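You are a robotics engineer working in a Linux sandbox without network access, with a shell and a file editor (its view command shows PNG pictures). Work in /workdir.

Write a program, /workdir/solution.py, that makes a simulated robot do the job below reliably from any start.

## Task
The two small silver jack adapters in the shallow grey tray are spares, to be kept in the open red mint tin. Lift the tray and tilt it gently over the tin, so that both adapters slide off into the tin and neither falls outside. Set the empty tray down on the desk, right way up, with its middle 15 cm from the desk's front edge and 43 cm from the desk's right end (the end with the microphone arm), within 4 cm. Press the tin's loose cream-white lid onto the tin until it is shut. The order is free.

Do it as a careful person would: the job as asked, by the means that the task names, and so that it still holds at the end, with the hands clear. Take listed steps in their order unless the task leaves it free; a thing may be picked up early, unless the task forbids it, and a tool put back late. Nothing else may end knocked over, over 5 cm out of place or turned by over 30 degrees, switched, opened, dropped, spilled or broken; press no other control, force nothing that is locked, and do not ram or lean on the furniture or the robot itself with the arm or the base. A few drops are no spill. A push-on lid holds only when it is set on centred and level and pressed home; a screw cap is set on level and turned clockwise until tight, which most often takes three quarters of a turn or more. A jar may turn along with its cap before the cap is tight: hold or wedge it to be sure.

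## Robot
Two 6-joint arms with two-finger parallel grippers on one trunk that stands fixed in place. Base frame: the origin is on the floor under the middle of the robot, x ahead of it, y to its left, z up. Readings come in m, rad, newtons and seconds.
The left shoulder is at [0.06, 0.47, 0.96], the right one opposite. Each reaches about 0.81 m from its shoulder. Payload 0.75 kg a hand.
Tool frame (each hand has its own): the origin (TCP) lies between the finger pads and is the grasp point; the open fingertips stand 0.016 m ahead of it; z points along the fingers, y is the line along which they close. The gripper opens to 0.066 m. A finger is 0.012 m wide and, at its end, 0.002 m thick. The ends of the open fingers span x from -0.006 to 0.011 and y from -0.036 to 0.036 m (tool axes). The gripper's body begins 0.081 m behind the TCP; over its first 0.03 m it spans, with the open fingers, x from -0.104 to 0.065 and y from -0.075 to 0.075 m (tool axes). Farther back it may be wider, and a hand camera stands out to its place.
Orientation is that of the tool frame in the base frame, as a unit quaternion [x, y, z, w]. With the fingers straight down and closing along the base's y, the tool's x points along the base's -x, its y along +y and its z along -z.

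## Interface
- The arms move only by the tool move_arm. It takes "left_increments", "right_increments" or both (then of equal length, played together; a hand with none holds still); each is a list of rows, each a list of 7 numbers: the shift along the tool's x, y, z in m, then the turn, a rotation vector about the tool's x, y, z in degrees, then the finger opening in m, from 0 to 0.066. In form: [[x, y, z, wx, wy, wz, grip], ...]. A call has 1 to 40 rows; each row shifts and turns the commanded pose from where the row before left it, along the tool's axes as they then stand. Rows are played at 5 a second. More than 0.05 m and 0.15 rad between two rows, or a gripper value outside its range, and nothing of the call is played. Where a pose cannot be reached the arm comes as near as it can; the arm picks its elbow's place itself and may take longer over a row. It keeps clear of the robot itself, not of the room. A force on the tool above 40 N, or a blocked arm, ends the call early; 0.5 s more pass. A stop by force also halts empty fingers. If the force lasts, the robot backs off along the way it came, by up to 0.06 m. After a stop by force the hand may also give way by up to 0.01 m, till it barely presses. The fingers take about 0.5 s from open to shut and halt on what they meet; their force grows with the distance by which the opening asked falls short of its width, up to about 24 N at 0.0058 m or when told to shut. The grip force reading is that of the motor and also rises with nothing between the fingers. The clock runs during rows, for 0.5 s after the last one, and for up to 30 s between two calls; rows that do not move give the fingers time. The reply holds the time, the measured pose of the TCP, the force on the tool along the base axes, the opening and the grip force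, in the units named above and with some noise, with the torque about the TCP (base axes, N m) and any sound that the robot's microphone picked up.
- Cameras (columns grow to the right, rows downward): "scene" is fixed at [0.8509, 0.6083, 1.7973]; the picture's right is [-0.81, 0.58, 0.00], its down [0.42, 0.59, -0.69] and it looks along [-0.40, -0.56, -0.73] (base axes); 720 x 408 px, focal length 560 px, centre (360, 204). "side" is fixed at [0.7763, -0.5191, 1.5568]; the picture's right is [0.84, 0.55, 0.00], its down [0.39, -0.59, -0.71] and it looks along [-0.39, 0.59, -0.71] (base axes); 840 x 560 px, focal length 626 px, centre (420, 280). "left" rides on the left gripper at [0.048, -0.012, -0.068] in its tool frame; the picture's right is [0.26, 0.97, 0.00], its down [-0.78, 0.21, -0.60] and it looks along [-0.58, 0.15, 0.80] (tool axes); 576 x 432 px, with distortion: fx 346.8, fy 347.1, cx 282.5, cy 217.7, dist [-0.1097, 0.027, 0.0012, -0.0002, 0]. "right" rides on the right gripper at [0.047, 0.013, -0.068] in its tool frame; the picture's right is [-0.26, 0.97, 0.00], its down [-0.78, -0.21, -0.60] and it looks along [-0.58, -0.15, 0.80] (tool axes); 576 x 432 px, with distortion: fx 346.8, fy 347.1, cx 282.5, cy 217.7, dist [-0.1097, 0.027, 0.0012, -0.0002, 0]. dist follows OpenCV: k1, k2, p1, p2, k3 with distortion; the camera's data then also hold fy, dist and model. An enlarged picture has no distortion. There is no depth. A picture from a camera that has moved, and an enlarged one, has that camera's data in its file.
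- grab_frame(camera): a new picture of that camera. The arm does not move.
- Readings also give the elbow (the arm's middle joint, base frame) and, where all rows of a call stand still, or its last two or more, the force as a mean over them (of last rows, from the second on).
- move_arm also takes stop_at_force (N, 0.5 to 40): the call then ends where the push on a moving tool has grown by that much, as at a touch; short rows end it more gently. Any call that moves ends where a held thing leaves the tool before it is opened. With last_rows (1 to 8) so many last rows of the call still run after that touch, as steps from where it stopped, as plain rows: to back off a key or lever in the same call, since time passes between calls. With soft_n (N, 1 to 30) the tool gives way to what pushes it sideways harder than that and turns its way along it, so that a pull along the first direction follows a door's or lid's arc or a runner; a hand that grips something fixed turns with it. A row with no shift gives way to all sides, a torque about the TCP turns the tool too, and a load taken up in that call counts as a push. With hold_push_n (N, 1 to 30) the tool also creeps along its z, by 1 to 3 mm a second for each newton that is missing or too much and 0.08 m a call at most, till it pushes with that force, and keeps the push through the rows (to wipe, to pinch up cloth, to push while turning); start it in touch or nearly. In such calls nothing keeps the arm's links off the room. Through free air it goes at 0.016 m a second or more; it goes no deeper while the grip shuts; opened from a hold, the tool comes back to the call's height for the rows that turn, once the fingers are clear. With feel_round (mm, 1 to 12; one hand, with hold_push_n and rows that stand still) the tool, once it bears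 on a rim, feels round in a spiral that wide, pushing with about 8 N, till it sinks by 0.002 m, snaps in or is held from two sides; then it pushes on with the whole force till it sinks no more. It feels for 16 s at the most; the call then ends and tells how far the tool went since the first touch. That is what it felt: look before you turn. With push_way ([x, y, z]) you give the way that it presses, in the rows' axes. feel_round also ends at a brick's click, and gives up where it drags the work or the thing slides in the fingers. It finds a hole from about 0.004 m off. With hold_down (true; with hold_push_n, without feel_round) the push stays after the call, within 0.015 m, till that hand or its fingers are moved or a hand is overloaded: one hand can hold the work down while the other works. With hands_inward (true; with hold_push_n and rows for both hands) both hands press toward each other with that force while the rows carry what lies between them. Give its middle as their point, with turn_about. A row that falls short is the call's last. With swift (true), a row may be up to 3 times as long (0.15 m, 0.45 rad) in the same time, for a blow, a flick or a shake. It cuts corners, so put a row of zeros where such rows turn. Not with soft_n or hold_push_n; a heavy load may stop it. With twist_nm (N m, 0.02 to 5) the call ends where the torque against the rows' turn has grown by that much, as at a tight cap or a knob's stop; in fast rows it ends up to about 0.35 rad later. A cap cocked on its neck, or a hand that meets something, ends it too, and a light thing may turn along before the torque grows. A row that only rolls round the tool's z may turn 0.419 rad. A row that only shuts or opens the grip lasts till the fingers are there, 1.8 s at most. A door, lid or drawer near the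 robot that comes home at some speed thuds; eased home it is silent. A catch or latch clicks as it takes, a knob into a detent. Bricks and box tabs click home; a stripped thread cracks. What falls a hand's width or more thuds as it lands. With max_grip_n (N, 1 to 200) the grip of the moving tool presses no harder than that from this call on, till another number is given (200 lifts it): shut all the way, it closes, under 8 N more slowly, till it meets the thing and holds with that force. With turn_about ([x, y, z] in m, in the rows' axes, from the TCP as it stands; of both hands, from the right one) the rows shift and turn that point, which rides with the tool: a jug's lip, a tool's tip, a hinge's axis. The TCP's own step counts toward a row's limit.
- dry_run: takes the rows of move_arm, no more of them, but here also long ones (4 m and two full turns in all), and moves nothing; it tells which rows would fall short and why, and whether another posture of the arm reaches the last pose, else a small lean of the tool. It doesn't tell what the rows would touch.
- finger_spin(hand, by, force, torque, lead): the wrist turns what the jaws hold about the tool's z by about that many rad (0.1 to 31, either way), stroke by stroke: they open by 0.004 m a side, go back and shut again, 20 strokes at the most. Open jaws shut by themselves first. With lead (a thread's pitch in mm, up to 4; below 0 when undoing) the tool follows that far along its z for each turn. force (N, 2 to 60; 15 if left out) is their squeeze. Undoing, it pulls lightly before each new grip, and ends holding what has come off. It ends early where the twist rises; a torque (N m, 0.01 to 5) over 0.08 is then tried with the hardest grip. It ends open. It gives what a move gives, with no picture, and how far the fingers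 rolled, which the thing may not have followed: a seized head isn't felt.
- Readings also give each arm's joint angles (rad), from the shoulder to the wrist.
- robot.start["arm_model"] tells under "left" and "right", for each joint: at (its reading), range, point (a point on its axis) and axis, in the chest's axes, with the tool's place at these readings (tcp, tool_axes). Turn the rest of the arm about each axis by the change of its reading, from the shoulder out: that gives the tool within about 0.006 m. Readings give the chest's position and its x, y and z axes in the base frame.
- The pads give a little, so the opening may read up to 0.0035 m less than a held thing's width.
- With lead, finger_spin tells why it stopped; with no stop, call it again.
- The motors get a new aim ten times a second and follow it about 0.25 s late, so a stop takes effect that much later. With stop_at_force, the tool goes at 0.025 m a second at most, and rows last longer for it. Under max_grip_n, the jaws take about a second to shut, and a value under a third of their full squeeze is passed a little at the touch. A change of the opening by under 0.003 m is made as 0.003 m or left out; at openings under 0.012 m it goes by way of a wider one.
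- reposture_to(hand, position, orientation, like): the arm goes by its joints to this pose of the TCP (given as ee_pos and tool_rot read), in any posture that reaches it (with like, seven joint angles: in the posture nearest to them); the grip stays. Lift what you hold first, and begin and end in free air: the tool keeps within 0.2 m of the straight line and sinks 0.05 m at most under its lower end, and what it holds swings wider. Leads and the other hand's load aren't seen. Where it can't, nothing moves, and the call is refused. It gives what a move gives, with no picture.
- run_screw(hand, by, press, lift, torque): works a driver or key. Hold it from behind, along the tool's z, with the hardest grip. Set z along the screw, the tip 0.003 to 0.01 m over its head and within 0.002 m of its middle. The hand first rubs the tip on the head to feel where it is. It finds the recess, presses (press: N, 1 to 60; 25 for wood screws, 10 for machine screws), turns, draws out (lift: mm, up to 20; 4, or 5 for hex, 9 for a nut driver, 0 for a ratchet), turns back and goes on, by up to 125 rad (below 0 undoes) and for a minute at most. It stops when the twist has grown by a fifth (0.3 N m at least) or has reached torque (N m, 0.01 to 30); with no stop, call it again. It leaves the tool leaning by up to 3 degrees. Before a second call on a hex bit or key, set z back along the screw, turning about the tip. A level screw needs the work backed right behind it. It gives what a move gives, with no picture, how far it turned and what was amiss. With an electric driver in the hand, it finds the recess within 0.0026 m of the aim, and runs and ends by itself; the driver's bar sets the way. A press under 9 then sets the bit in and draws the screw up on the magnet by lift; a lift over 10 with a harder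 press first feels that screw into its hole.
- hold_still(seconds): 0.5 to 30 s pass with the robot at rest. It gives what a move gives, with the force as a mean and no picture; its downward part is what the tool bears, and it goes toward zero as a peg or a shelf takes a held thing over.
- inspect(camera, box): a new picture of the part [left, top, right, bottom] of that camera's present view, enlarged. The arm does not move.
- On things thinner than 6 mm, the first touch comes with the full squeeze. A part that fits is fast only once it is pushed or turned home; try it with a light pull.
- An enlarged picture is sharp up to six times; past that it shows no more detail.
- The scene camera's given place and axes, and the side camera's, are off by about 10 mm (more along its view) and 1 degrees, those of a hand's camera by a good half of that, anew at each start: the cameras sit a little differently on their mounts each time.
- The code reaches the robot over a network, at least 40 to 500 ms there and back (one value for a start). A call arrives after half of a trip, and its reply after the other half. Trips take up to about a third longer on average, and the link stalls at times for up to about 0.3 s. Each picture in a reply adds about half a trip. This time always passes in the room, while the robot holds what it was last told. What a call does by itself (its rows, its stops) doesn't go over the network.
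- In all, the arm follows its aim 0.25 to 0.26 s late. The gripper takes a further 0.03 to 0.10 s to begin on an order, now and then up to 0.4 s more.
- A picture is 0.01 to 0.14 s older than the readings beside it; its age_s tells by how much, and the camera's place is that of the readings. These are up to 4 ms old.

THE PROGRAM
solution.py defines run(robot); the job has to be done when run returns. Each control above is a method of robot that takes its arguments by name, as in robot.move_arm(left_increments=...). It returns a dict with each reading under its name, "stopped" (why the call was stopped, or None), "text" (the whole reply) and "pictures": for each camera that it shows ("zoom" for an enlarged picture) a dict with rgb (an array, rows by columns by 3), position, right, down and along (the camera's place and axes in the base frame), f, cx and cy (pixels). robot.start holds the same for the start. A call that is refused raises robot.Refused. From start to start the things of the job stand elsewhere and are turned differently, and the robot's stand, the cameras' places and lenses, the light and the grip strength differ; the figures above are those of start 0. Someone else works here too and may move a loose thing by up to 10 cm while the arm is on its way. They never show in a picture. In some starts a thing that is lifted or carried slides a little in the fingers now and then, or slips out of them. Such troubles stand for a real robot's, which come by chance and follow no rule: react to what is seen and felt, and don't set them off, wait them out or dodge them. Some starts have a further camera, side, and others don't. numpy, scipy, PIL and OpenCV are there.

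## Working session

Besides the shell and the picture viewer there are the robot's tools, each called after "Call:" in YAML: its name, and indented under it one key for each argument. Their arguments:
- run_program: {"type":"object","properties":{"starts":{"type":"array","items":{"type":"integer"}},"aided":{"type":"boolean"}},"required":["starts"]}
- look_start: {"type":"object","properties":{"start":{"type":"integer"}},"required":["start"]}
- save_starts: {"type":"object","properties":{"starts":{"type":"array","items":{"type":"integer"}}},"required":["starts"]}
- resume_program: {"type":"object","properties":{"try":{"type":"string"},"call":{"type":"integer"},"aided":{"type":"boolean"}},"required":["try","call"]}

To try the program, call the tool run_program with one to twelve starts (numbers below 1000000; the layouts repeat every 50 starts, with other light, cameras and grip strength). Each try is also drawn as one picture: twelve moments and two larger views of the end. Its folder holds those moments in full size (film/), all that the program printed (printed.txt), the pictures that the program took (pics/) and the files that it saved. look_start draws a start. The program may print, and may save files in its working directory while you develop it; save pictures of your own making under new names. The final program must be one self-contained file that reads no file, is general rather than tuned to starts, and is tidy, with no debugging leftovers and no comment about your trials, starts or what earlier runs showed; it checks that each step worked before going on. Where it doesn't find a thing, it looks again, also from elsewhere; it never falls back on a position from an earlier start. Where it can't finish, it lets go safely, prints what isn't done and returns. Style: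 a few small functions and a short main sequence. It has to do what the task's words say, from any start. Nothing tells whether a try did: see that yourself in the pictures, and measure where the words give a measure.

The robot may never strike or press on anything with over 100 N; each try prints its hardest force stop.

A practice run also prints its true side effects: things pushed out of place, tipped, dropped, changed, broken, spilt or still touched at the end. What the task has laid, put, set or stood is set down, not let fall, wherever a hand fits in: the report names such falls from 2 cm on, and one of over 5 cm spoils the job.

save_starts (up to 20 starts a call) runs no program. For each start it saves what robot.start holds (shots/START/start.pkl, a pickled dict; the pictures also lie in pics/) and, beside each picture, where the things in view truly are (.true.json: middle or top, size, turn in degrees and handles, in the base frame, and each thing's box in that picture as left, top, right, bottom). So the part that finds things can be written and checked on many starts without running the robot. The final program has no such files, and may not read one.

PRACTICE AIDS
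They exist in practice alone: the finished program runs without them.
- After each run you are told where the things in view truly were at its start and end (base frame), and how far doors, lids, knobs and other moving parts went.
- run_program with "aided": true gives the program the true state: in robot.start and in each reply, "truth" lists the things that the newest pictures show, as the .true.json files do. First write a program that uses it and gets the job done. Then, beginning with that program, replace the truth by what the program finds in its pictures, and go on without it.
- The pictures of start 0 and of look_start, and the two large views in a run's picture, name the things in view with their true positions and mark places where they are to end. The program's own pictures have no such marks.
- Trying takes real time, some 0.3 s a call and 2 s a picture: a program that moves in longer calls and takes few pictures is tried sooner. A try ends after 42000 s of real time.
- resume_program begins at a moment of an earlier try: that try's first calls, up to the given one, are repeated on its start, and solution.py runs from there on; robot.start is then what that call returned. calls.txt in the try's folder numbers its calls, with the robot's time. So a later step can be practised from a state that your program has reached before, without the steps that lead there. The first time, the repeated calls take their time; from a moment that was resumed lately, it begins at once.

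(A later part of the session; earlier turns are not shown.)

Call:
run_program:
  starts: [200,201,203,206,208,211,213,215,221,229,235,245]

```text
start 200: the program ran to its end; ended at 783 s after 779 calls; force stops 0; side effects: red tin tipped; red tin was pushed out of place; picture: runs/069_start200/film.png
truly, at the start (base frame, m): badge blank tray middle [0.5, -0.18, 0.807], turned -90.0 degrees; mint tin middle [0.623, 0.044, 0.835], turned 93.0 degrees; jack adapter middle [0.5, -0.196, 0.809], turned -90.0 degrees; jack adapter middle [0.509, -0.171, 0.809], turned -90.0 degrees; studio desk top [0.52, -0.01, 0.8], turned -90.0 degrees; microphone boom middle [0.522, -0.336, 1.223], turned to 45.0 degrees (shut -5.0, open 45.0); mint tin lid middle [0.5, 0.1, 0.806], turned -90.0 degrees; headphones middle [0.521, 0.344, 0.842], turned -70.0 degrees
truly, at the end (base frame, m): badge blank tray middle [0.489, -0.301, 0.807], turned -109.0 degrees; mint tin middle [0.54, 0.017, 0.826], turned 106.0 degrees; jack adapter middle [0.526, 0.016, 0.808], turned 107.0 degrees; jack adapter middle [0.517, 0.007, 0.807], turned 105.0 degrees; studio desk top [0.52, -0.01, 0.8], turned -90.0 degrees; headphones middle [0.521, 0.344, 0.842], turned -70.0 degrees; right arrow key middle [0.367, -0.091, 0.678], slid to -0.0 (shut 0.0, open 0.002); down arrow key middle [0.367, -0.072, 0.678], slid to -0.0 (shut 0.0, open 0.002); microphone arm middle [0.394, -0.629, 0.965], turned to -20.0 degrees (shut -20.0, open 80.0); microphone boom middle [0.522, -0.336, 1.223], turned to 45.0 degrees (shut -5.0, open 45.0); up arrow key middle [0.387, -0.072, 0.678], slid to -0.0 (shut 0.0, open 0.002); left arrow key middle [0.367, -0.052, 0.678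], slid to -0.0 (shut 0.0, open 0.002); headphone lead middle [0.496, 0.523, 0.808]; computer mouse middle [0.44, -0.48, 0.679], turned -98.0 degrees; right shift key middle [0.391, -0.006, 0.678], slid to -0.0 (shut 0.0, open 0.002); enter key middle [0.412, -0.013, 0.678], slid to -0.0 (shut 0.0, open 0.002)
truly, parts that move: microphone boom turns from -5 (shut) to 45 (open) degrees: 45 at the start, 45 to 45 on the way, 45 at the end; left alt key slides from 0 (shut) to 2 (open) mm: -0 at the start, -0 to -0 on the way, -0 at the end; function key slides from 0 (shut) to 2 (open) mm: -0 at the start, -0 to -0 on the way, -0 at the end; left control key slides from 0 (shut) to 2 (open) mm: -0 at the start, -0 to -0 on the way, -0 at the end; space bar slides from 0 (shut) to 2 (open) mm: -0 at the start, -0 to -0 on the way, -0 at the end; right alt key slides from 0 (shut) to 2 (open) mm: -0 at the start, -0 to -0 on the way, -0 at the end; slash key slides from 0 (shut) to 2 (open) mm: -0 at the start, -0 to -0 on the way, -0 at the end; right arrow key slides from 0 (shut) to 2 (open) mm: -0 at the start, -0 to -0 on the way, -0 at the end
Trouble: the left arm has stopped in row 6 (left hand): the held thing left the tool; the commanded pose is now the measured one.
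Trouble: the lid is not found.
Trouble: the lid is not found.
Trouble: the lid is not found.
Trouble: the lid is not seen where it should be.
Trouble: the lid is not seen where it should be.
Trouble: the lid is not seen where it should be.
Trouble: the lid is not seen from close by.
Trouble: the right hand has missed its grasp.
Trouble: the right hand has missed its grasp.
Not done: putting the tin back with its lid shut.

start 201: the program ran to its end; ended at 473 s after 328 calls; force stops 0; side effects: none; picture: runs/069_start201/film.png
truly, at the start (base frame, m): badge blank tray middle [0.5, -0.13, 0.807], turned -90.0 degrees; mint tin middle [0.579, 0.003, 0.835], turned 19.0 degrees; jack adapter middle [0.5, -0.146, 0.809], turned -90.0 degrees; jack adapter middle [0.509, -0.121, 0.809], turned -90.0 degrees; studio desk top [0.52, 0.04, 0.8], turned -90.0 degrees; microphone boom middle [0.522, -0.286, 1.223], turned to 45.0 degrees (shut -5.0, open 45.0); mint tin lid middle [0.5, 0.15, 0.806], turned -90.0 degrees
truly, at the end (base frame, m): badge blank tray middle [0.485, -0.237, 0.807], turned -113.0 degrees; mint tin middle [0.572, 0.005, 0.835], turned 30.0 degrees; jack adapter middle [0.574, 0.007, 0.808], turned 24.0 degrees; jack adapter middle [0.571, 0.016, 0.827], turned -102.0 degrees; studio desk top [0.52, 0.04, 0.8], turned -90.0 degrees; headphones middle [0.521, 0.394, 0.842], turned -70.0 degrees; microphone arm middle [0.394, -0.579, 0.965], turned to -20.0 degrees (shut -20.0, open 80.0); computer mouse middle [0.44, -0.43, 0.679], turned -98.0 degrees; microphone boom middle [0.522, -0.286, 1.223], turned to 45.0 degrees (shut -5.0, open 45.0); right arrow key middle [0.367, -0.041, 0.678], slid to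 -0.0 (shut 0.0, open 0.002); down arrow key middle [0.367, -0.022, 0.678], slid to -0.0 (shut 0.0, open 0.002); up arrow key middle [0.387, -0.022, 0.678], slid to -0.0 (shut 0.0, open 0.002); left arrow key middle [0.367, -0.002, 0.678], slid to -0.0 (shut 0.0, open 0.002); computer keyboard middle [0.409, 0.12, 0.667], turned -90.0 degrees; headphone lead middle [0.496, 0.573, 0.808]; apostrophe key middle [0.412, 0.07, 0.678], slid to -0.0 (shut 0.0, open 0.002)
truly, parts that move: microphone boom turns from -5 (shut) to 45 (open) degrees: 45 at the start, 45 to 45 on the way, 45 at the end; microphone arm turns from -20 (shut) to 80 (open) degrees: -20 at the start, -20 to -20 on the way, -20 at the end; function key slides from 0 (shut) to 2 (open) mm: -0 at the start, -0 to -0 on the way, -0 at the end; space bar slides from 0 (shut) to 2 (open) mm: -0 at the start, -0 to -0 on the way, -0 at the end; left alt key slides from 0 (shut) to 2 (open) mm: -0 at the start, -0 to -0 on the way, -0 at the end; left control key slides from 0 (shut) to 2 (open) mm: -0 at the start, -0 to -0 on the way, -0 at the end; right alt key slides from 0 (shut) to 2 (open) mm: -0 at the start, -0 to -0 on the way, -0 at the end; right control key slides from 0 (shut) to 2 (open) mm: -0 at the start, -0 to -0 on the way, -0 at the end
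The job is done.

start 203: the program ran to its end; ended at 540 s after 433 calls; force stops 0; side effects: none; picture: runs/069_start203/film.png
truly, at the start (base frame, m): badge blank tray middle [0.45, -0.13, 0.807], turned -90.0 degrees; mint tin middle [0.351, 0.049, 0.835], turned 151.0 degrees; jack adapter middle [0.45, -0.146, 0.809], turned -90.0 degrees; jack adapter middle [0.459, -0.121, 0.809], turned -90.0 degrees; studio desk top [0.47, 0.04, 0.8], turned -90.0 degrees; microphone boom middle [0.472, -0.286, 1.223], turned to 45.0 degrees (shut -5.0, open 45.0); mint tin lid middle [0.45, 0.15, 0.806], turned -90.0 degrees; gate pedal footswitch middle [0.616, -0.142, 0.847], slid to -0.0 (shut 0.0, open 0.004); microphone arm middle [0.345, -0.579, 0.965], turned to -20.0 degrees (shut -20.0, open 80.0); preamp power switch middle [0.682, -0.239, 0.911], turned to 38.0 degrees (shut 0.0, open 38.0); headphones middle [0.471, 0.395, 0.842], turned -70.0 degrees
truly, at the end (base frame, m): badge blank tray middle [0.44, -0.247, 0.807], turned -114.0 degrees; mint tin middle [0.36, 0.049, 0.835], turned 152.0 degrees; jack adapter middle [0.347, 0.038, 0.808], turned 151.0 degrees; jack adapter middle [0.362, 0.067, 0.808], turned 151.0 degrees; studio desk top [0.47, 0.04, 0.8], turned -90.0 degrees; headphones middle [0.471, 0.395, 0.842], turned -70.0 degrees; mint tin lid middle [0.36, 0.049, 0.876], turned -28.0 degrees; microphone arm middle [0.345, -0.579, 0.965], turned to -20.0 degrees (shut -20.0, open 80.0); microphone boom middle [0.472, -0.286, 1.223], turned to 45.0 degrees (shut -5.0, open 45.0); computer mouse middle [0.39, -0.43, 0.679], turned -98.0 degrees; right arrow key middle [0.317, -0.041, 0.678], slid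 to -0.0 (shut 0.0, open 0.002); down arrow key middle [0.317, -0.022, 0.678], slid to -0.0 (shut 0.0, open 0.002); up arrow key middle [0.337, -0.022, 0.678], slid to -0.0 (shut 0.0, open 0.002); right alt key middle [0.317, 0.084, 0.678], slid to -0.0 (shut 0.0, open 0.002); computer keyboard middle [0.359, 0.12, 0.667], turned -90.0 degrees; left arrow key middle [0.317, -0.002, 0.678], slid to -0.0 (shut 0.0, open 0.002)
truly, parts that move: microphone boom turns from -5 (shut) to 45 (open) degrees: 45 at the start, 45 to 45 on the way, 45 at the end; gate pedal footswitch slides from 0 (shut) to 4 (open) mm: -0 at the start, -0 to -0 on the way, -0 at the end; microphone arm turns from -20 (shut) to 80 (open) degrees: -20 at the start, -20 to -20 on the way, -20 at the end; preamp power switch turns from 0 (shut) to 38 (open) degrees: 38 at the start, 38 to 38 on the way, 38 at the end; right arrow key slides from 0 (shut) to 2 (open) mm: -0 at the start, -0 to -0 on the way, -0 at the end; function key slides from 0 (shut) to 2 (open) mm: -0 at the start, -0 to -0 on the way, -0 at the end; left alt key slides from 0 (shut) to 2 (open) mm: -0 at the start, -0 to -0 on the way, -0 at the end; space bar slides from 0 (shut) to 2 (open) mm: -0 at the start, -0 to -0 on the way, -0 at the end
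Trouble: the right arm has stopped in row 8 (right hand): the held thing left the tool; the commanded pose is now the measured one.
Trouble: the tray is not seen where it should be.
The job is done.

start 206: the program ran to its end; ended at 568 s after 331 calls; force stops 0; side effects: none; picture: runs/069_start206/film.png
truly, at the start (base frame, m): badge blank tray middle [0.45, -0.18, 0.807], turned -90.0 degrees; mint tin middle [0.587, -0.015, 0.835], turned 36.0 degrees; jack adapter middle [0.45, -0.196, 0.809], turned -90.0 degrees; jack adapter middle [0.459, -0.171, 0.809], turned -90.0 degrees; studio desk top [0.47, -0.01, 0.8], turned -90.0 degrees; microphone boom middle [0.472, -0.336, 1.223], turned to 45.0 degrees (shut -5.0, open 45.0); mint tin lid middle [0.45, 0.1, 0.806], turned -90.0 degrees; headphones middle [0.471, 0.344, 0.842], turned -70.0 degrees
truly, at the end (base frame, m): badge blank tray middle [0.445, -0.316, 0.807], turned -116.0 degrees; mint tin middle [0.578, -0.013, 0.835], turned 31.0 degrees; jack adapter middle [0.58, -0.017, 0.808], turned 1.0 degrees; jack adapter middle [0.58, -0.005, 0.808], turned 4.0 degrees; studio desk top [0.47, -0.01, 0.8], turned -90.0 degrees; headphones middle [0.471, 0.344, 0.842], turned -70.0 degrees; right arrow key middle [0.317, -0.091, 0.678], slid to -0.0 (shut 0.0, open 0.002); microphone boom middle [0.472, -0.336, 1.223], turned to 45.0 degrees (shut -5.0, open 45.0); down arrow key middle [0.317, -0.072, 0.678], slid to -0.0 (shut 0.0, open 0.002); up arrow key middle [0.337, -0.072, 0.678], slid to -0.0 (shut 0.0, open 0.002); microphone arm middle [0.344, -0.629, 0.965], turned to -20.0 degrees (shut -20.0, open 80.0); left arrow key middle [0.317, -0.052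, 0.678], slid to -0.0 (shut 0.0, open 0.002); right control key middle [0.317, 0.004, 0.678], slid to -0.0 (shut 0.0, open 0.002); gate pedal footswitch middle [0.616, -0.192, 0.847], slid to -0.0 (shut 0.0, open 0.004); right alt key middle [0.317, 0.034, 0.678], slid to -0.0 (shut 0.0, open 0.002); computer keyboard middle [0.359, 0.07, 0.667], turned -90.0 degrees
truly, parts that move: microphone boom turns from -5 (shut) to 45 (open) degrees: 45 at the start, 45 to 45 on the way, 45 at the end; right arrow key slides from 0 (shut) to 2 (open) mm: -0 at the start, -0 to -0 on the way, -0 at the end; down arrow key slides from 0 (shut) to 2 (open) mm: -0 at the start, -0 to -0 on the way, -0 at the end; up arrow key slides from 0 (shut) to 2 (open) mm: -0 at the start, -0 to -0 on the way, -0 at the end; left arrow key slides from 0 (shut) to 2 (open) mm: -0 at the start, -0 to -0 on the way, -0 at the end; right control key slides from 0 (shut) to 2 (open) mm: -0 at the start, -0 to -0 on the way, -0 at the end; left alt key slides from 0 (shut) to 2 (open) mm: -0 at the start, -0 to -0 on the way, -0 at the end; function key slides from 0 (shut) to 2 (open) mm: -0 at the start, -0 to -0 on the way, -0 at the end
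The job is done.

start 208: the program ran to its end; ended at 493 s after 342 calls; force stops 0; side effects: none; picture: runs/069_start208/film.png
truly, at the start (base frame, m): badge blank tray middle [0.4, -0.13, 0.807], turned -90.0 degrees; mint tin middle [0.53, 0.101, 0.835], turned 176.0 degrees; jack adapter middle [0.4, -0.146, 0.809], turned -90.0 degrees; jack adapter middle [0.409, -0.121, 0.809], turned -90.0 degrees; studio desk top [0.42, 0.04, 0.8], turned -90.0 degrees; microphone boom middle [0.422, -0.286, 1.223], turned to 45.0 degrees (shut -5.0, open 45.0); mint tin lid middle [0.4, 0.15, 0.806], turned -90.0 degrees; gate pedal footswitch middle [0.566, -0.142, 0.847], slid to -0.0 (shut 0.0, open 0.004); headphones middle [0.421, 0.394, 0.842], turned -70.0 degrees; chorus pedal footswitch middle [0.596, -0.067, 0.847], slid to -0.0 (shut 0.0, open 0.004); preamp power switch middle [0.632, -0.24, 0.911], turned to 38.0 degrees (shut 0.0, open 38.0); gate pedal middle [0.6, -0.145, 0.82], turned -95.0 degrees; pick box lid middle [0.62, 0.015, 0.849], turned -78.0 degrees
truly, at the end (base frame, m): badge blank tray middle [0.386, -0.251, 0.807], turned -115.0 degrees; mint tin middle [0.578, 0.103, 0.835], turned -179.0 degrees; jack adapter middle [0.572, 0.093, 0.808], turned 165.0 degrees; jack adapter middle [0.58, 0.104, 0.808], turned 174.0 degrees; studio desk top [0.42, 0.04, 0.8], turned -90.0 degrees; headphones middle [0.421, 0.394, 0.842], turned -70.0 degrees; microphone arm middle [0.294, -0.579, 0.965], turned to -20.0 degrees (shut -20.0, open 80.0); microphone boom middle [0.422, -0.286, 1.223], turned to 45.0 degrees (shut -5.0, open 45.0); space bar middle [0.267, 0.16, 0.678], slid to -0.0 (shut 0.0,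 open 0.002); headphone lead middle [0.396, 0.573, 0.808]; right arrow key middle [0.267, -0.041, 0.678], slid to -0.0 (shut 0.0, open 0.002); gate pedal footswitch middle [0.566, -0.142, 0.847], slid to -0.0 (shut 0.0, open 0.004); down arrow key middle [0.267, -0.022, 0.678], slid to -0.0 (shut 0.0, open 0.002); computer keyboard middle [0.309, 0.12, 0.667], turned -90.0 degrees; right alt key middle [0.267, 0.084, 0.678], slid to -0.0 (shut 0.0, open 0.002); left arrow key middle [0.267, -0.002, 0.678], slid to -0.0 (shut 0.0, open 0.002)
truly, parts that move: microphone boom turns from -5 (shut) to 45 (open) degrees: 45 at the start, 45 to 45 on the way, 45 at the end; gate pedal footswitch slides from 0 (shut) to 4 (open) mm: -0 at the start, -0 to -0 on the way, -0 at the end; chorus pedal footswitch slides from 0 (shut) to 4 (open) mm: -0 at the start, -0 to -0 on the way, -0 at the end; preamp power switch turns from 0 (shut) to 38 (open) degrees: 38 at the start, 38 to 38 on the way, 38 at the end; microphone arm turns from -20 (shut) to 80 (open) degrees: -20 at the start, -20 to -20 on the way, -20 at the end; monitor controller mono switch turns from 0 (shut) to 38 (open) degrees: -0 at the start, -0 to -0 on the way, -0 at the end; function key slides from 0 (shut) to 2 (open) mm: -0 at the start, -0 to -0 on the way, -0 at the end; left alt key slides from 0 (shut) to 2 (open) mm: -0 at the start, -0 to -0 on the way, -0 at the end
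Trouble: the tin is not seen where it should be.
The job is done.

start 211: the program ran to its end; ended at 446 s after 328 calls; force stops 0; side effects: none; picture: runs/069_start211/film.png
truly, at the start (base frame, m): badge blank tray middle [0.45, -0.13, 0.807], turned -90.0 degrees; mint tin middle [0.356, 0.04, 0.835], turned 73.0 degrees; jack adapter middle [0.45, -0.146, 0.809], turned -90.0 degrees; jack adapter middle [0.459, -0.121, 0.809], turned -90.0 degrees; studio desk top [0.47, 0.04, 0.8], turned -90.0 degrees; microphone boom middle [0.472, -0.286, 1.223], turned to 45.0 degrees (shut -5.0, open 45.0); mint tin lid middle [0.45, 0.15, 0.806], turned -90.0 degrees; headphones middle [0.471, 0.394, 0.842], turned -70.0 degrees; gate pedal footswitch middle [0.616, -0.142, 0.847], slid to -0.0 (shut 0.0, open 0.004)
truly, at the end (base frame, m): badge blank tray middle [0.431, -0.238, 0.807], turned -109.0 degrees; mint tin middle [0.351, 0.047, 0.835], turned 72.0 degrees; jack adapter middle [0.353, 0.066, 0.823], turned 137.0 degrees; jack adapter middle [0.348, 0.039, 0.808], turned 26.0 degrees; studio desk top [0.47, 0.04, 0.8], turned -90.0 degrees; headphones middle [0.471, 0.394, 0.842], turned -70.0 degrees; mint tin lid middle [0.351, 0.047, 0.876], turned -106.0 degrees; microphone arm middle [0.344, -0.579, 0.965], turned to -20.0 degrees (shut -20.0, open 80.0); microphone boom middle [0.472, -0.286, 1.223], turned to 45.0 degrees (shut -5.0, open 45.0); computer mouse middle [0.39, -0.43, 0.679], turned -98.0 degrees; right arrow key middle [0.317, -0.041, 0.678], slid to -0.0 (shut 0.0, open 0.002); headphone lead middle [0.446, 0.573, 0.808]; computer keyboard middle [0.359, 0.12, 0.667], turned -90.0 degrees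; gate pedal footswitch middle [0.616, -0.142, 0.847], slid to -0.0 (shut 0.0, open 0.004); vocal microphone lead middle [0.498, -0.608, 0.824]
truly, parts that move: microphone boom turns from -5 (shut) to 45 (open) degrees: 45 at the start, 45 to 45 on the way, 45 at the end; gate pedal footswitch slides from 0 (shut) to 4 (open) mm: -0 at the start, -0 to -0 on the way, -0 at the end; microphone arm turns from -20 (shut) to 80 (open) degrees: -20 at the start, -20 to -20 on the way, -20 at the end; space bar slides from 0 (shut) to 2 (open) mm: -0 at the start, -0 to -0 on the way, -0 at the end; function key slides from 0 (shut) to 2 (open) mm: -0 at the start, -0 to -0 on the way, -0 at the end; left alt key slides from 0 (shut) to 2 (open) mm: -0 at the start, -0 to -0 on the way, -0 at the end; z key slides from 0 (shut) to 2 (open) mm: -0 at the start, -0 to -0 on the way, -0 at the end; right alt key slides from 0 (shut) to 2 (open) mm: -0 at the start, -0 to -0 on the way, -0 at the end
The job is done.

start 213: the program ran to its end; ended at 542 s after 367 calls; force stops 0; side effects: blank tray was dropped, not set down; picture: runs/069_start213/film.png
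truly, at the start (base frame, m): badge blank tray middle [0.5, -0.13, 0.807], turned -90.0 degrees; mint tin middle [0.54, 0.013, 0.835], turned 37.0 degrees; jack adapter middle [0.5, -0.146, 0.809], turned -90.0 degrees; jack adapter middle [0.509, -0.121, 0.809], turned -90.0 degrees; studio desk top [0.52, 0.04, 0.8], turned -90.0 degrees; microphone boom middle [0.522, -0.286, 1.223], turned to 45.0 degrees (shut -5.0, open 45.0); mint tin lid middle [0.5, 0.15, 0.806], turned -90.0 degrees
truly, at the end (base frame, m): badge blank tray middle [0.533, -0.201, 0.807], turned -132.0 degrees; mint tin middle [0.431, -0.002, 0.835], turned 85.0 degrees; jack adapter middle [0.435, -0.206, 0.812], turned -59.0 degrees; jack adapter middle [0.547, -0.153, 0.808], turned -174.0 degrees; studio desk top [0.52, 0.04, 0.8], turned -90.0 degrees; headphones middle [0.521, 0.395, 0.842], turned -70.0 degrees; microphone arm middle [0.395, -0.579, 0.965], turned to -20.0 degrees (shut -20.0, open 80.0); mint tin lid middle [0.5, 0.15, 0.806], turned -90.0 degrees; microphone boom middle [0.522, -0.286, 1.223], turned to 45.0 degrees (shut -5.0, open 45.0); computer mouse middle [0.44, -0.43, 0.679], turned -98.0 degrees; right arrow key middle [0.367, -0.041, 0.678], slid to -0.0 (shut 0.0, open 0.002); down arrow key middle [0.367, -0.022, 0.678], slid to -0.0 (shut 0.0, open 0.002); up arrow key middle [0.387, -0.022, 0.678], slid to -0.0 (shut 0.0, open 0.002); computer keyboard middle [0.409, 0.12, 0.667], turned -90.0 degrees; headphone lead middle [0.495, 0.573, 0.808]
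truly, parts that move: microphone boom turns from -5 (shut) to 45 (open) degrees: 45 at the start, 45 to 45 on the way, 45 at the end; microphone arm turns from -20 (shut) to 80 (open) degrees: -20 at the start, -20 to -20 on the way, -20 at the end; function key slides from 0 (shut) to 2 (open) mm: -0 at the start, -0 to -0 on the way, -0 at the end; space bar slides from 0 (shut) to 2 (open) mm: -0 at the start, -0 to -0 on the way, -0 at the end; left alt key slides from 0 (shut) to 2 (open) mm: -0 at the start, -0 to -0 on the way, -0 at the end; left control key slides from 0 (shut) to 2 (open) mm: -0 at the start, -0 to -0 on the way, -0 at the end; right alt key slides from 0 (shut) to 2 (open) mm: -0 at the start, -0 to -0 on the way, -0 at the end; full stop key slides from 0 (shut) to 2 (open) mm: -0 at the start, -0 to -0 on the way, -0 at the end
Trouble: the right arm has stopped in row 8 (right hand): the held thing left the tool; the commanded pose is now the measured one.
Trouble: the right arm has stopped in row 10 (right hand): the held thing left the tool; the commanded pose is now the measured one.
Trouble: the adapter is not seen from close by.
Trouble: the adapter is not seen from close by.
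Trouble: the adapter is not seen from close by.
Trouble: the adapter is not seen from close by.
Trouble: the adapter is not seen from close by.
Trouble: the adapter is not found.
Trouble: the adapter is not seen from close by.
Trouble: the adapter is not seen from close by.
Not done: pouring the adapters into the tin, setting the tray down at its goal, shutting the tin, putting the tin back with its lid shut.

start 215: the program ran to its end; ended at 692 s after 433 calls; force stops 1, the hardest at 40 N; side effects: none; picture: runs/069_start215/film.png
truly, at the start (base frame, m): badge blank tray middle [0.45, -0.08, 0.807], turned -90.0 degrees; mint tin middle [0.55, -0.004, 0.835], turned -3.0 degrees; jack adapter middle [0.45, -0.096, 0.809], turned -90.0 degrees; jack adapter middle [0.459, -0.071, 0.809], turned -90.0 degrees; studio desk top [0.47, 0.09, 0.8], turned -90.0 degrees; microphone boom middle [0.472, -0.236, 1.223], turned to 45.0 degrees (shut -5.0, open 45.0); mint tin lid middle [0.45, 0.2, 0.806], turned -90.0 degrees; microphone arm middle [0.344, -0.529, 0.965], turned to -20.0 degrees (shut -20.0, open 80.0)
truly, at the end (base frame, m): badge blank tray middle [0.438, -0.183, 0.807], turned -116.0 degrees; mint tin middle [0.543, -0.012, 0.835], turned -16.0 degrees; jack adapter middle [0.535, -0.017, 0.808], turned 163.0 degrees; jack adapter middle [0.542, 0.003, 0.808], turned -13.0 degrees; studio desk top [0.47, 0.09, 0.8], turned -90.0 degrees; microphone arm middle [0.344, -0.529, 0.965], turned to -20.0 degrees (shut -20.0, open 80.0); headphones middle [0.471, 0.444, 0.842], turned -70.0 degrees; computer mouse middle [0.39, -0.38, 0.679], turned -98.0 degrees; microphone boom middle [0.472, -0.236, 1.223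], turned to 45.0 degrees (shut -5.0, open 45.0); computer keyboard middle [0.359, 0.17, 0.667], turned -90.0 degrees; vocal microphone lead middle [0.498, -0.558, 0.824]; mint tin lid middle [0.543, -0.012, 0.876], turned -13.0 degrees; headphone lead middle [0.446, 0.623, 0.808]
truly, parts that move: microphone boom turns from -5 (shut) to 45 (open) degrees: 45 at the start, 45 to 45 on the way, 45 at the end; microphone arm turns from -20 (shut) to 80 (open) degrees: -20 at the start, -20 to -20 on the way, -20 at the end; space bar slides from 0 (shut) to 2 (open) mm: -0 at the start, -0 to -0 on the way, -0 at the end; right alt key slides from 0 (shut) to 2 (open) mm: -0 at the start, -0 to -0 on the way, -0 at the end; function key slides from 0 (shut) to 2 (open) mm: -0 at the start, -0 to -0 on the way, -0 at the end; c key slides from 0 (shut) to 2 (open) mm: -0 at the start, -0 to -0 on the way, -0 at the end; right control key slides from 0 (shut) to 2 (open) mm: -0 at the start, -0 to -0 on the way, -0 at the end; left alt key slides from 0 (shut) to 2 (open) mm: -0 at the start, -0 to -0 on the way, -0 at the end
Trouble: the right arm has stopped in row 6 (right hand): the held thing left the tool; the commanded pose is now the measured one.
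Trouble: the right arm has stopped in row 1 (right hand): the held thing left the tool; the commanded pose is now the measured one.
Trouble: the right arm has stopped in row 4 (right hand): the held thing left the tool; the commanded pose is now the measured one.
Trouble: the left arm has stopped in row 1 (left hand): the force on the tool passed its limit at 40 N (the readings are from after the stop); the commanded pose is now the measured one.
The job is done.

start 221: the program ran to its end; ended at 496 s after 337 calls; force stops 0; side effects: none; picture: runs/069_start221/film.png
truly, at the start (base frame, m): badge blank tray middle [0.45, -0.13, 0.807], turned -90.0 degrees; mint tin middle [0.562, -0.034, 0.835], turned -47.0 degrees; jack adapter middle [0.45, -0.146, 0.809], turned -90.0 degrees; jack adapter middle [0.459, -0.121, 0.809], turned -90.0 degrees; studio desk top [0.47, 0.04, 0.8], turned -90.0 degrees; microphone boom middle [0.472, -0.286, 1.223], turned to 45.0 degrees (shut -5.0, open 45.0); mint tin lid middle [0.45, 0.15, 0.806], turned -90.0 degrees
truly, at the end (base frame, m): badge blank tray middle [0.432, -0.263, 0.807], turned -120.0 degrees; mint tin middle [0.583, 0.025, 0.835], turned -45.0 degrees; jack adapter middle [0.597, 0.033, 0.808], turned 134.0 degrees; jack adapter middle [0.579, 0.015, 0.808], turned 143.0 degrees; studio desk top [0.47, 0.04, 0.8], turned -90.0 degrees; headphones middle [0.471, 0.394, 0.842], turned -70.0 degrees; microphone arm middle [0.344, -0.579, 0.965], turned to -20.0 degrees (shut -20.0, open 80.0); microphone boom middle [0.472, -0.286, 1.223], turned to 45.0 degrees (shut -5.0, open 45.0); computer mouse middle [0.39, -0.43, 0.679], turned -98.0 degrees; right arrow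 key middle [0.317, -0.041, 0.678], slid to -0.0 (shut 0.0, open 0.002); headphone lead middle [0.446, 0.573, 0.808]; down arrow key middle [0.317, -0.022, 0.678], slid to -0.0 (shut 0.0, open 0.002); up arrow key middle [0.337, -0.022, 0.678], slid to -0.0 (shut 0.0, open 0.002); computer keyboard middle [0.359, 0.12, 0.667], turned -90.0 degrees; gate pedal footswitch middle [0.616, -0.142, 0.847], slid to -0.0 (shut 0.0, open 0.004)
truly, parts that move: microphone boom turns from -5 (shut) to 45 (open) degrees: 45 at the start, 45 to 45 on the way, 45 at the end; microphone arm turns from -20 (shut) to 80 (open) degrees: -20 at the start, -20 to -20 on the way, -20 at the end; right arrow key slides from 0 (shut) to 2 (open) mm: -0 at the start, -0 to -0 on the way, -0 at the end; function key slides from 0 (shut) to 2 (open) mm: -0 at the start, -0 to -0 on the way, -0 at the end; left alt key slides from 0 (shut) to 2 (open) mm: -0 at the start, -0 to -0 on the way, -0 at the end; space bar slides from 0 (shut) to 2 (open) mm: -0 at the start, -0 to -0 on the way, -0 at the end; left control key slides from 0 (shut) to 2 (open) mm: -0 at the start, -0 to -0 on the way, -0 at the end; right alt key slides from 0 (shut) to 2 (open) mm: -0 at the start, -0 to -0 on the way, -0 at the end
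Trouble: the tin is not seen where it should be.
The job is done.

start 229: the program ran to its end; ended at 404 s after 293 calls; force stops 0; side effects: none; picture: runs/069_start229/film.png
truly, at the start (base frame, m): badge blank tray middle [0.45, -0.18, 0.807], turned -90.0 degrees; mint tin middle [0.534, -0.026, 0.835], turned -110.0 degrees; jack adapter middle [0.45, -0.196, 0.809], turned -90.0 degrees; jack adapter middle [0.459, -0.171, 0.809], turned -90.0 degrees; studio desk top [0.47, -0.01, 0.8], turned -90.0 degrees; microphone boom middle [0.472, -0.336, 1.223], turned to 45.0 degrees (shut -5.0, open 45.0); mint tin lid middle [0.45, 0.1, 0.806], turned -90.0 degrees; headphones middle [0.471, 0.344, 0.842], turned -70.0 degrees; gate pedal footswitch middle [0.616, -0.192, 0.847], slid to -0.0 (shut 0.0, open 0.004)
truly, at the end (base frame, m): badge blank tray middle [0.444, -0.319, 0.807], turned -114.0 degrees; mint tin middle [0.432, -0.032, 0.835], turned -89.0 degrees; jack adapter middle [0.426, -0.026, 0.808], turned 73.0 degrees; jack adapter middle [0.418, -0.014, 0.827], turned -25.0 degrees; studio desk top [0.47, -0.01, 0.8], turned -90.0 degrees; headphones middle [0.471, 0.344, 0.842], turned -70.0 degrees; mint tin lid middle [0.45, 0.1, 0.806], turned -90.0 degrees; right arrow key middle [0.317, -0.091, 0.678], slid to -0.0 (shut 0.0, open 0.002); microphone boom middle [0.472, -0.336, 1.223], turned to 45.0 degrees (shut -5.0, open 45.0); down arrow key middle [0.317, -0.072, 0.678], slid to -0.0 (shut 0.0, open 0.002); headphone lead middle [0.446, 0.523, 0.808]; microphone arm middle [0.344, -0.629, 0.965], turned to -20.0 degrees (shut -20.0, open 80.0); up arrow key middle [0.337, -0.072, 0.678],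 slid to -0.0 (shut 0.0, open 0.002); left arrow key middle [0.317, -0.052, 0.678], slid to -0.0 (shut 0.0, open 0.002); right shift key middle [0.341, -0.006, 0.678], slid to -0.0 (shut 0.0, open 0.002); gate pedal footswitch middle [0.616, -0.192, 0.847], slid to -0.0 (shut 0.0, open 0.004)
truly, parts that move: microphone boom turns from -5 (shut) to 45 (open) degrees: 45 at the start, 45 to 45 on the way, 45 at the end; gate pedal footswitch slides from 0 (shut) to 4 (open) mm: -0 at the start, -0 to -0 on the way, -0 at the end; right arrow key slides from 0 (shut) to 2 (open) mm: -0 at the start, -0 to -0 on the way, -0 at the end; down arrow key slides from 0 (shut) to 2 (open) mm: -0 at the start, -0 to -0 on the way, -0 at the end; left arrow key slides from 0 (shut) to 2 (open) mm: -0 at the start, -0 to -0 on the way, -0 at the end; up arrow key slides from 0 (shut) to 2 (open) mm: -0 at the start, -0 to -0 on the way, -0 at the end; right alt key slides from 0 (shut) to 2 (open) mm: -0 at the start, -0 to -0 on the way, -0 at the end; right control key slides from 0 (shut) to 2 (open) mm: -0 at the start, -0 to -0 on the way, -0 at the end
Trouble: the lid is out of reach.
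Trouble: the lid is out of reach.
Trouble: the lid is out of reach.
Trouble: the lid is out of reach.
Trouble: the lid is out of reach.
Trouble: the lid is out of reach.
Trouble: the lid is out of reach.
Trouble: the lid is out of reach.
Trouble: the lid is out of reach.
Trouble: the lid is out of reach.
Not done: shutting the tin, putting the tin back with its lid shut.

start 235: the program ran to its end; ended at 335 s after 274 calls; force stops 0; side effects: none; picture: runs/069_start235/film.png
truly, at the start (base frame, m): badge blank tray middle [0.5, -0.18, 0.807], turned -90.0 degrees; mint tin middle [0.412, 0.052, 0.835], turned -95.0 degrees; jack adapter middle [0.5, -0.196, 0.809], turned -90.0 degrees; jack adapter middle [0.509, -0.171, 0.809], turned -90.0 degrees; studio desk top [0.52, -0.01, 0.8], turned -90.0 degrees; microphone boom middle [0.522, -0.336, 1.223], turned to 45.0 degrees (shut -5.0, open 45.0); mint tin lid middle [0.5, 0.1, 0.806], turned -90.0 degrees; headphones middle [0.521, 0.344, 0.842], turned -70.0 degrees
truly, at the end (base frame, m): badge blank tray middle [0.474, -0.303, 0.807], turned -118.0 degrees; mint tin middle [0.41, 0.049, 0.835], turned -98.0 degrees; jack adapter middle [0.412, 0.065, 0.819], turned 3.0 degrees; jack adapter middle [0.41, 0.042, 0.808], turned 125.0 degrees; studio desk top [0.52, -0.01, 0.8], turned -90.0 degrees; headphones middle [0.521, 0.344, 0.842], turned -70.0 degrees; mint tin lid middle [0.41, 0.049, 0.876], turned -96.0 degrees; right arrow key middle [0.367, -0.091, 0.678], slid to -0.0 (shut 0.0, open 0.002); down arrow key middle [0.367, -0.072, 0.678], slid to -0.0 (shut 0.0, open 0.002); microphone arm middle [0.394, -0.629, 0.965], turned to -20.0 degrees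 (shut -20.0, open 80.0); up arrow key middle [0.387, -0.072, 0.678], slid to -0.0 (shut 0.0, open 0.002); microphone boom middle [0.522, -0.336, 1.223], turned to 45.0 degrees (shut -5.0, open 45.0); left arrow key middle [0.367, -0.052, 0.678], slid to -0.0 (shut 0.0, open 0.002); headphone lead middle [0.496, 0.523, 0.808]; space bar middle [0.367, 0.11, 0.678], slid to -0.0 (shut 0.0, open 0.002); h key middle [0.412, 0.117, 0.678], slid to -0.0 (shut 0.0, open 0.002)
truly, parts that move: microphone boom turns from -5 (shut) to 45 (open) degrees: 45 at the start, 45 to 45 on the way, 45 at the end; left alt key slides from 0 (shut) to 2 (open) mm: -0 at the start, -0 to -0 on the way, -0 at the end; function key slides from 0 (shut) to 2 (open) mm: -0 at the start, -0 to -0 on the way, -0 at the end; left control key slides from 0 (shut) to 2 (open) mm: -0 at the start, -0 to -0 on the way, -0 at the end; space bar slides from 0 (shut) to 2 (open) mm: -0 at the start, -0 to -0 on the way, -0 at the end; n key slides from 0 (shut) to 2 (open) mm: -0 at the start, -0 to -0 on the way, -0 at the end; m key slides from 0 (shut) to 2 (open) mm: -0 at the start, -0 to -0 on the way, -0 at the end; comma key slides from 0 (shut) to 2 (open) mm: -0 at the start, -0 to -0 on the way, -0 at the end
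The job is done.

start 245: the program ran to its end; ended at 392 s after 331 calls; force stops 0; side effects: none; picture: runs/069_start245/film.png
truly, at the start (base frame, m): badge blank tray middle [0.45, -0.13, 0.807], turned -90.0 degrees; mint tin middle [0.556, -0.031, 0.835], turned 62.0 degrees; jack adapter middle [0.45, -0.146, 0.809], turned -90.0 degrees; jack adapter middle [0.459, -0.121, 0.809], turned -90.0 degrees; studio desk top [0.47, 0.04, 0.8], turned -90.0 degrees; microphone boom middle [0.472, -0.286, 1.223], turned to 45.0 degrees (shut -5.0, open 45.0); mint tin lid middle [0.45, 0.15, 0.806], turned -90.0 degrees; gate pedal footswitch middle [0.616, -0.142, 0.847], slid to -0.0 (shut 0.0, open 0.004); preamp power switch middle [0.682, -0.239, 0.911], turned to 38.0 degrees (shut 0.0, open 38.0); headphones middle [0.471, 0.395, 0.842], turned -70.0 degrees; microphone arm middle [0.345, -0.579, 0.965], turned to -20.0 degrees (shut -20.0, open 80.0); preamp phantom switch middle [0.682, -0.285, 0.902], turned to -0.0 degrees (shut 0.0, open 38.0); chorus pedal footswitch middle [0.646, -0.067, 0.847], slid to -0.0 (shut 0.0, open 0.004)
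truly, at the end (base frame, m): badge blank tray middle [0.428, -0.24, 0.807], turned -115.0 degrees; mint tin middle [0.562, -0.028, 0.835], turned 62.0 degrees; jack adapter middle [0.575, -0.029, 0.808], turned 56.0 degrees; jack adapter middle [0.559, -0.02, 0.808], turned -139.0 degrees; studio desk top [0.47, 0.04, 0.8], turned -90.0 degrees; headphones middle [0.471, 0.395, 0.842], turned -70.0 degrees; microphone arm middle [0.345, -0.579, 0.965], turned to -20.0 degrees (shut -20.0, open 80.0); microphone boom middle [0.472, -0.286, 1.223], turned to 45.0 degrees (shut -5.0, open 45.0); computer mouse middle [0.39, -0.43, 0.679], turned -98.0 degrees; space bar middle [0.317, 0.16, 0.678], slid to -0.0 (shut 0.0, open 0.002); right arrow key middle [0.317, -0.041, 0.678], slid to -0.0 (shut 0.0, open 0.002); headphone lead middle [0.445, 0.573, 0.808]; down arrow key middle [0.317, -0.022, 0.678], slid to -0.0 (shut 0.0, open 0.002); up arrow key middle [0.337, -0.022, 0.678], slid to -0.0 (shut 0.0, open 0.002); right alt key middle [0.317, 0.084, 0.678], slid to -0.0 (shut 0.0, open 0.002); computer keyboard middle [0.359, 0.12, 0.667], turned -90.0 degrees
truly, parts that move: microphone boom turns from -5 (shut) to 45 (open) degrees: 45 at the start, 45 to 45 on the way, 45 at the end; gate pedal footswitch slides from 0 (shut) to 4 (open) mm: -0 at the start, -0 to -0 on the way, -0 at the end; preamp power switch turns from 0 (shut) to 38 (open) degrees: 38 at the start, 38 to 38 on the way, 38 at the end; microphone arm turns from -20 (shut) to 80 (open) degrees: -20 at the start, -20 to -20 on the way, -20 at the end; preamp phantom switch turns from 0 (shut) to 38 (open) degrees: -0 at the start, -0 to -0 on the way, -0 at the end; chorus pedal footswitch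 slides from 0 (shut) to 4 (open) mm: -0 at the start, -0 to -0 on the way, -0 at the end; function key slides from 0 (shut) to 2 (open) mm: -0 at the start, -0 to -0 on the way, -0 at the end; left alt key slides from 0 (shut) to 2 (open) mm: -0 at the start, -0 to -0 on the way, -0 at the end
The job is done.
```

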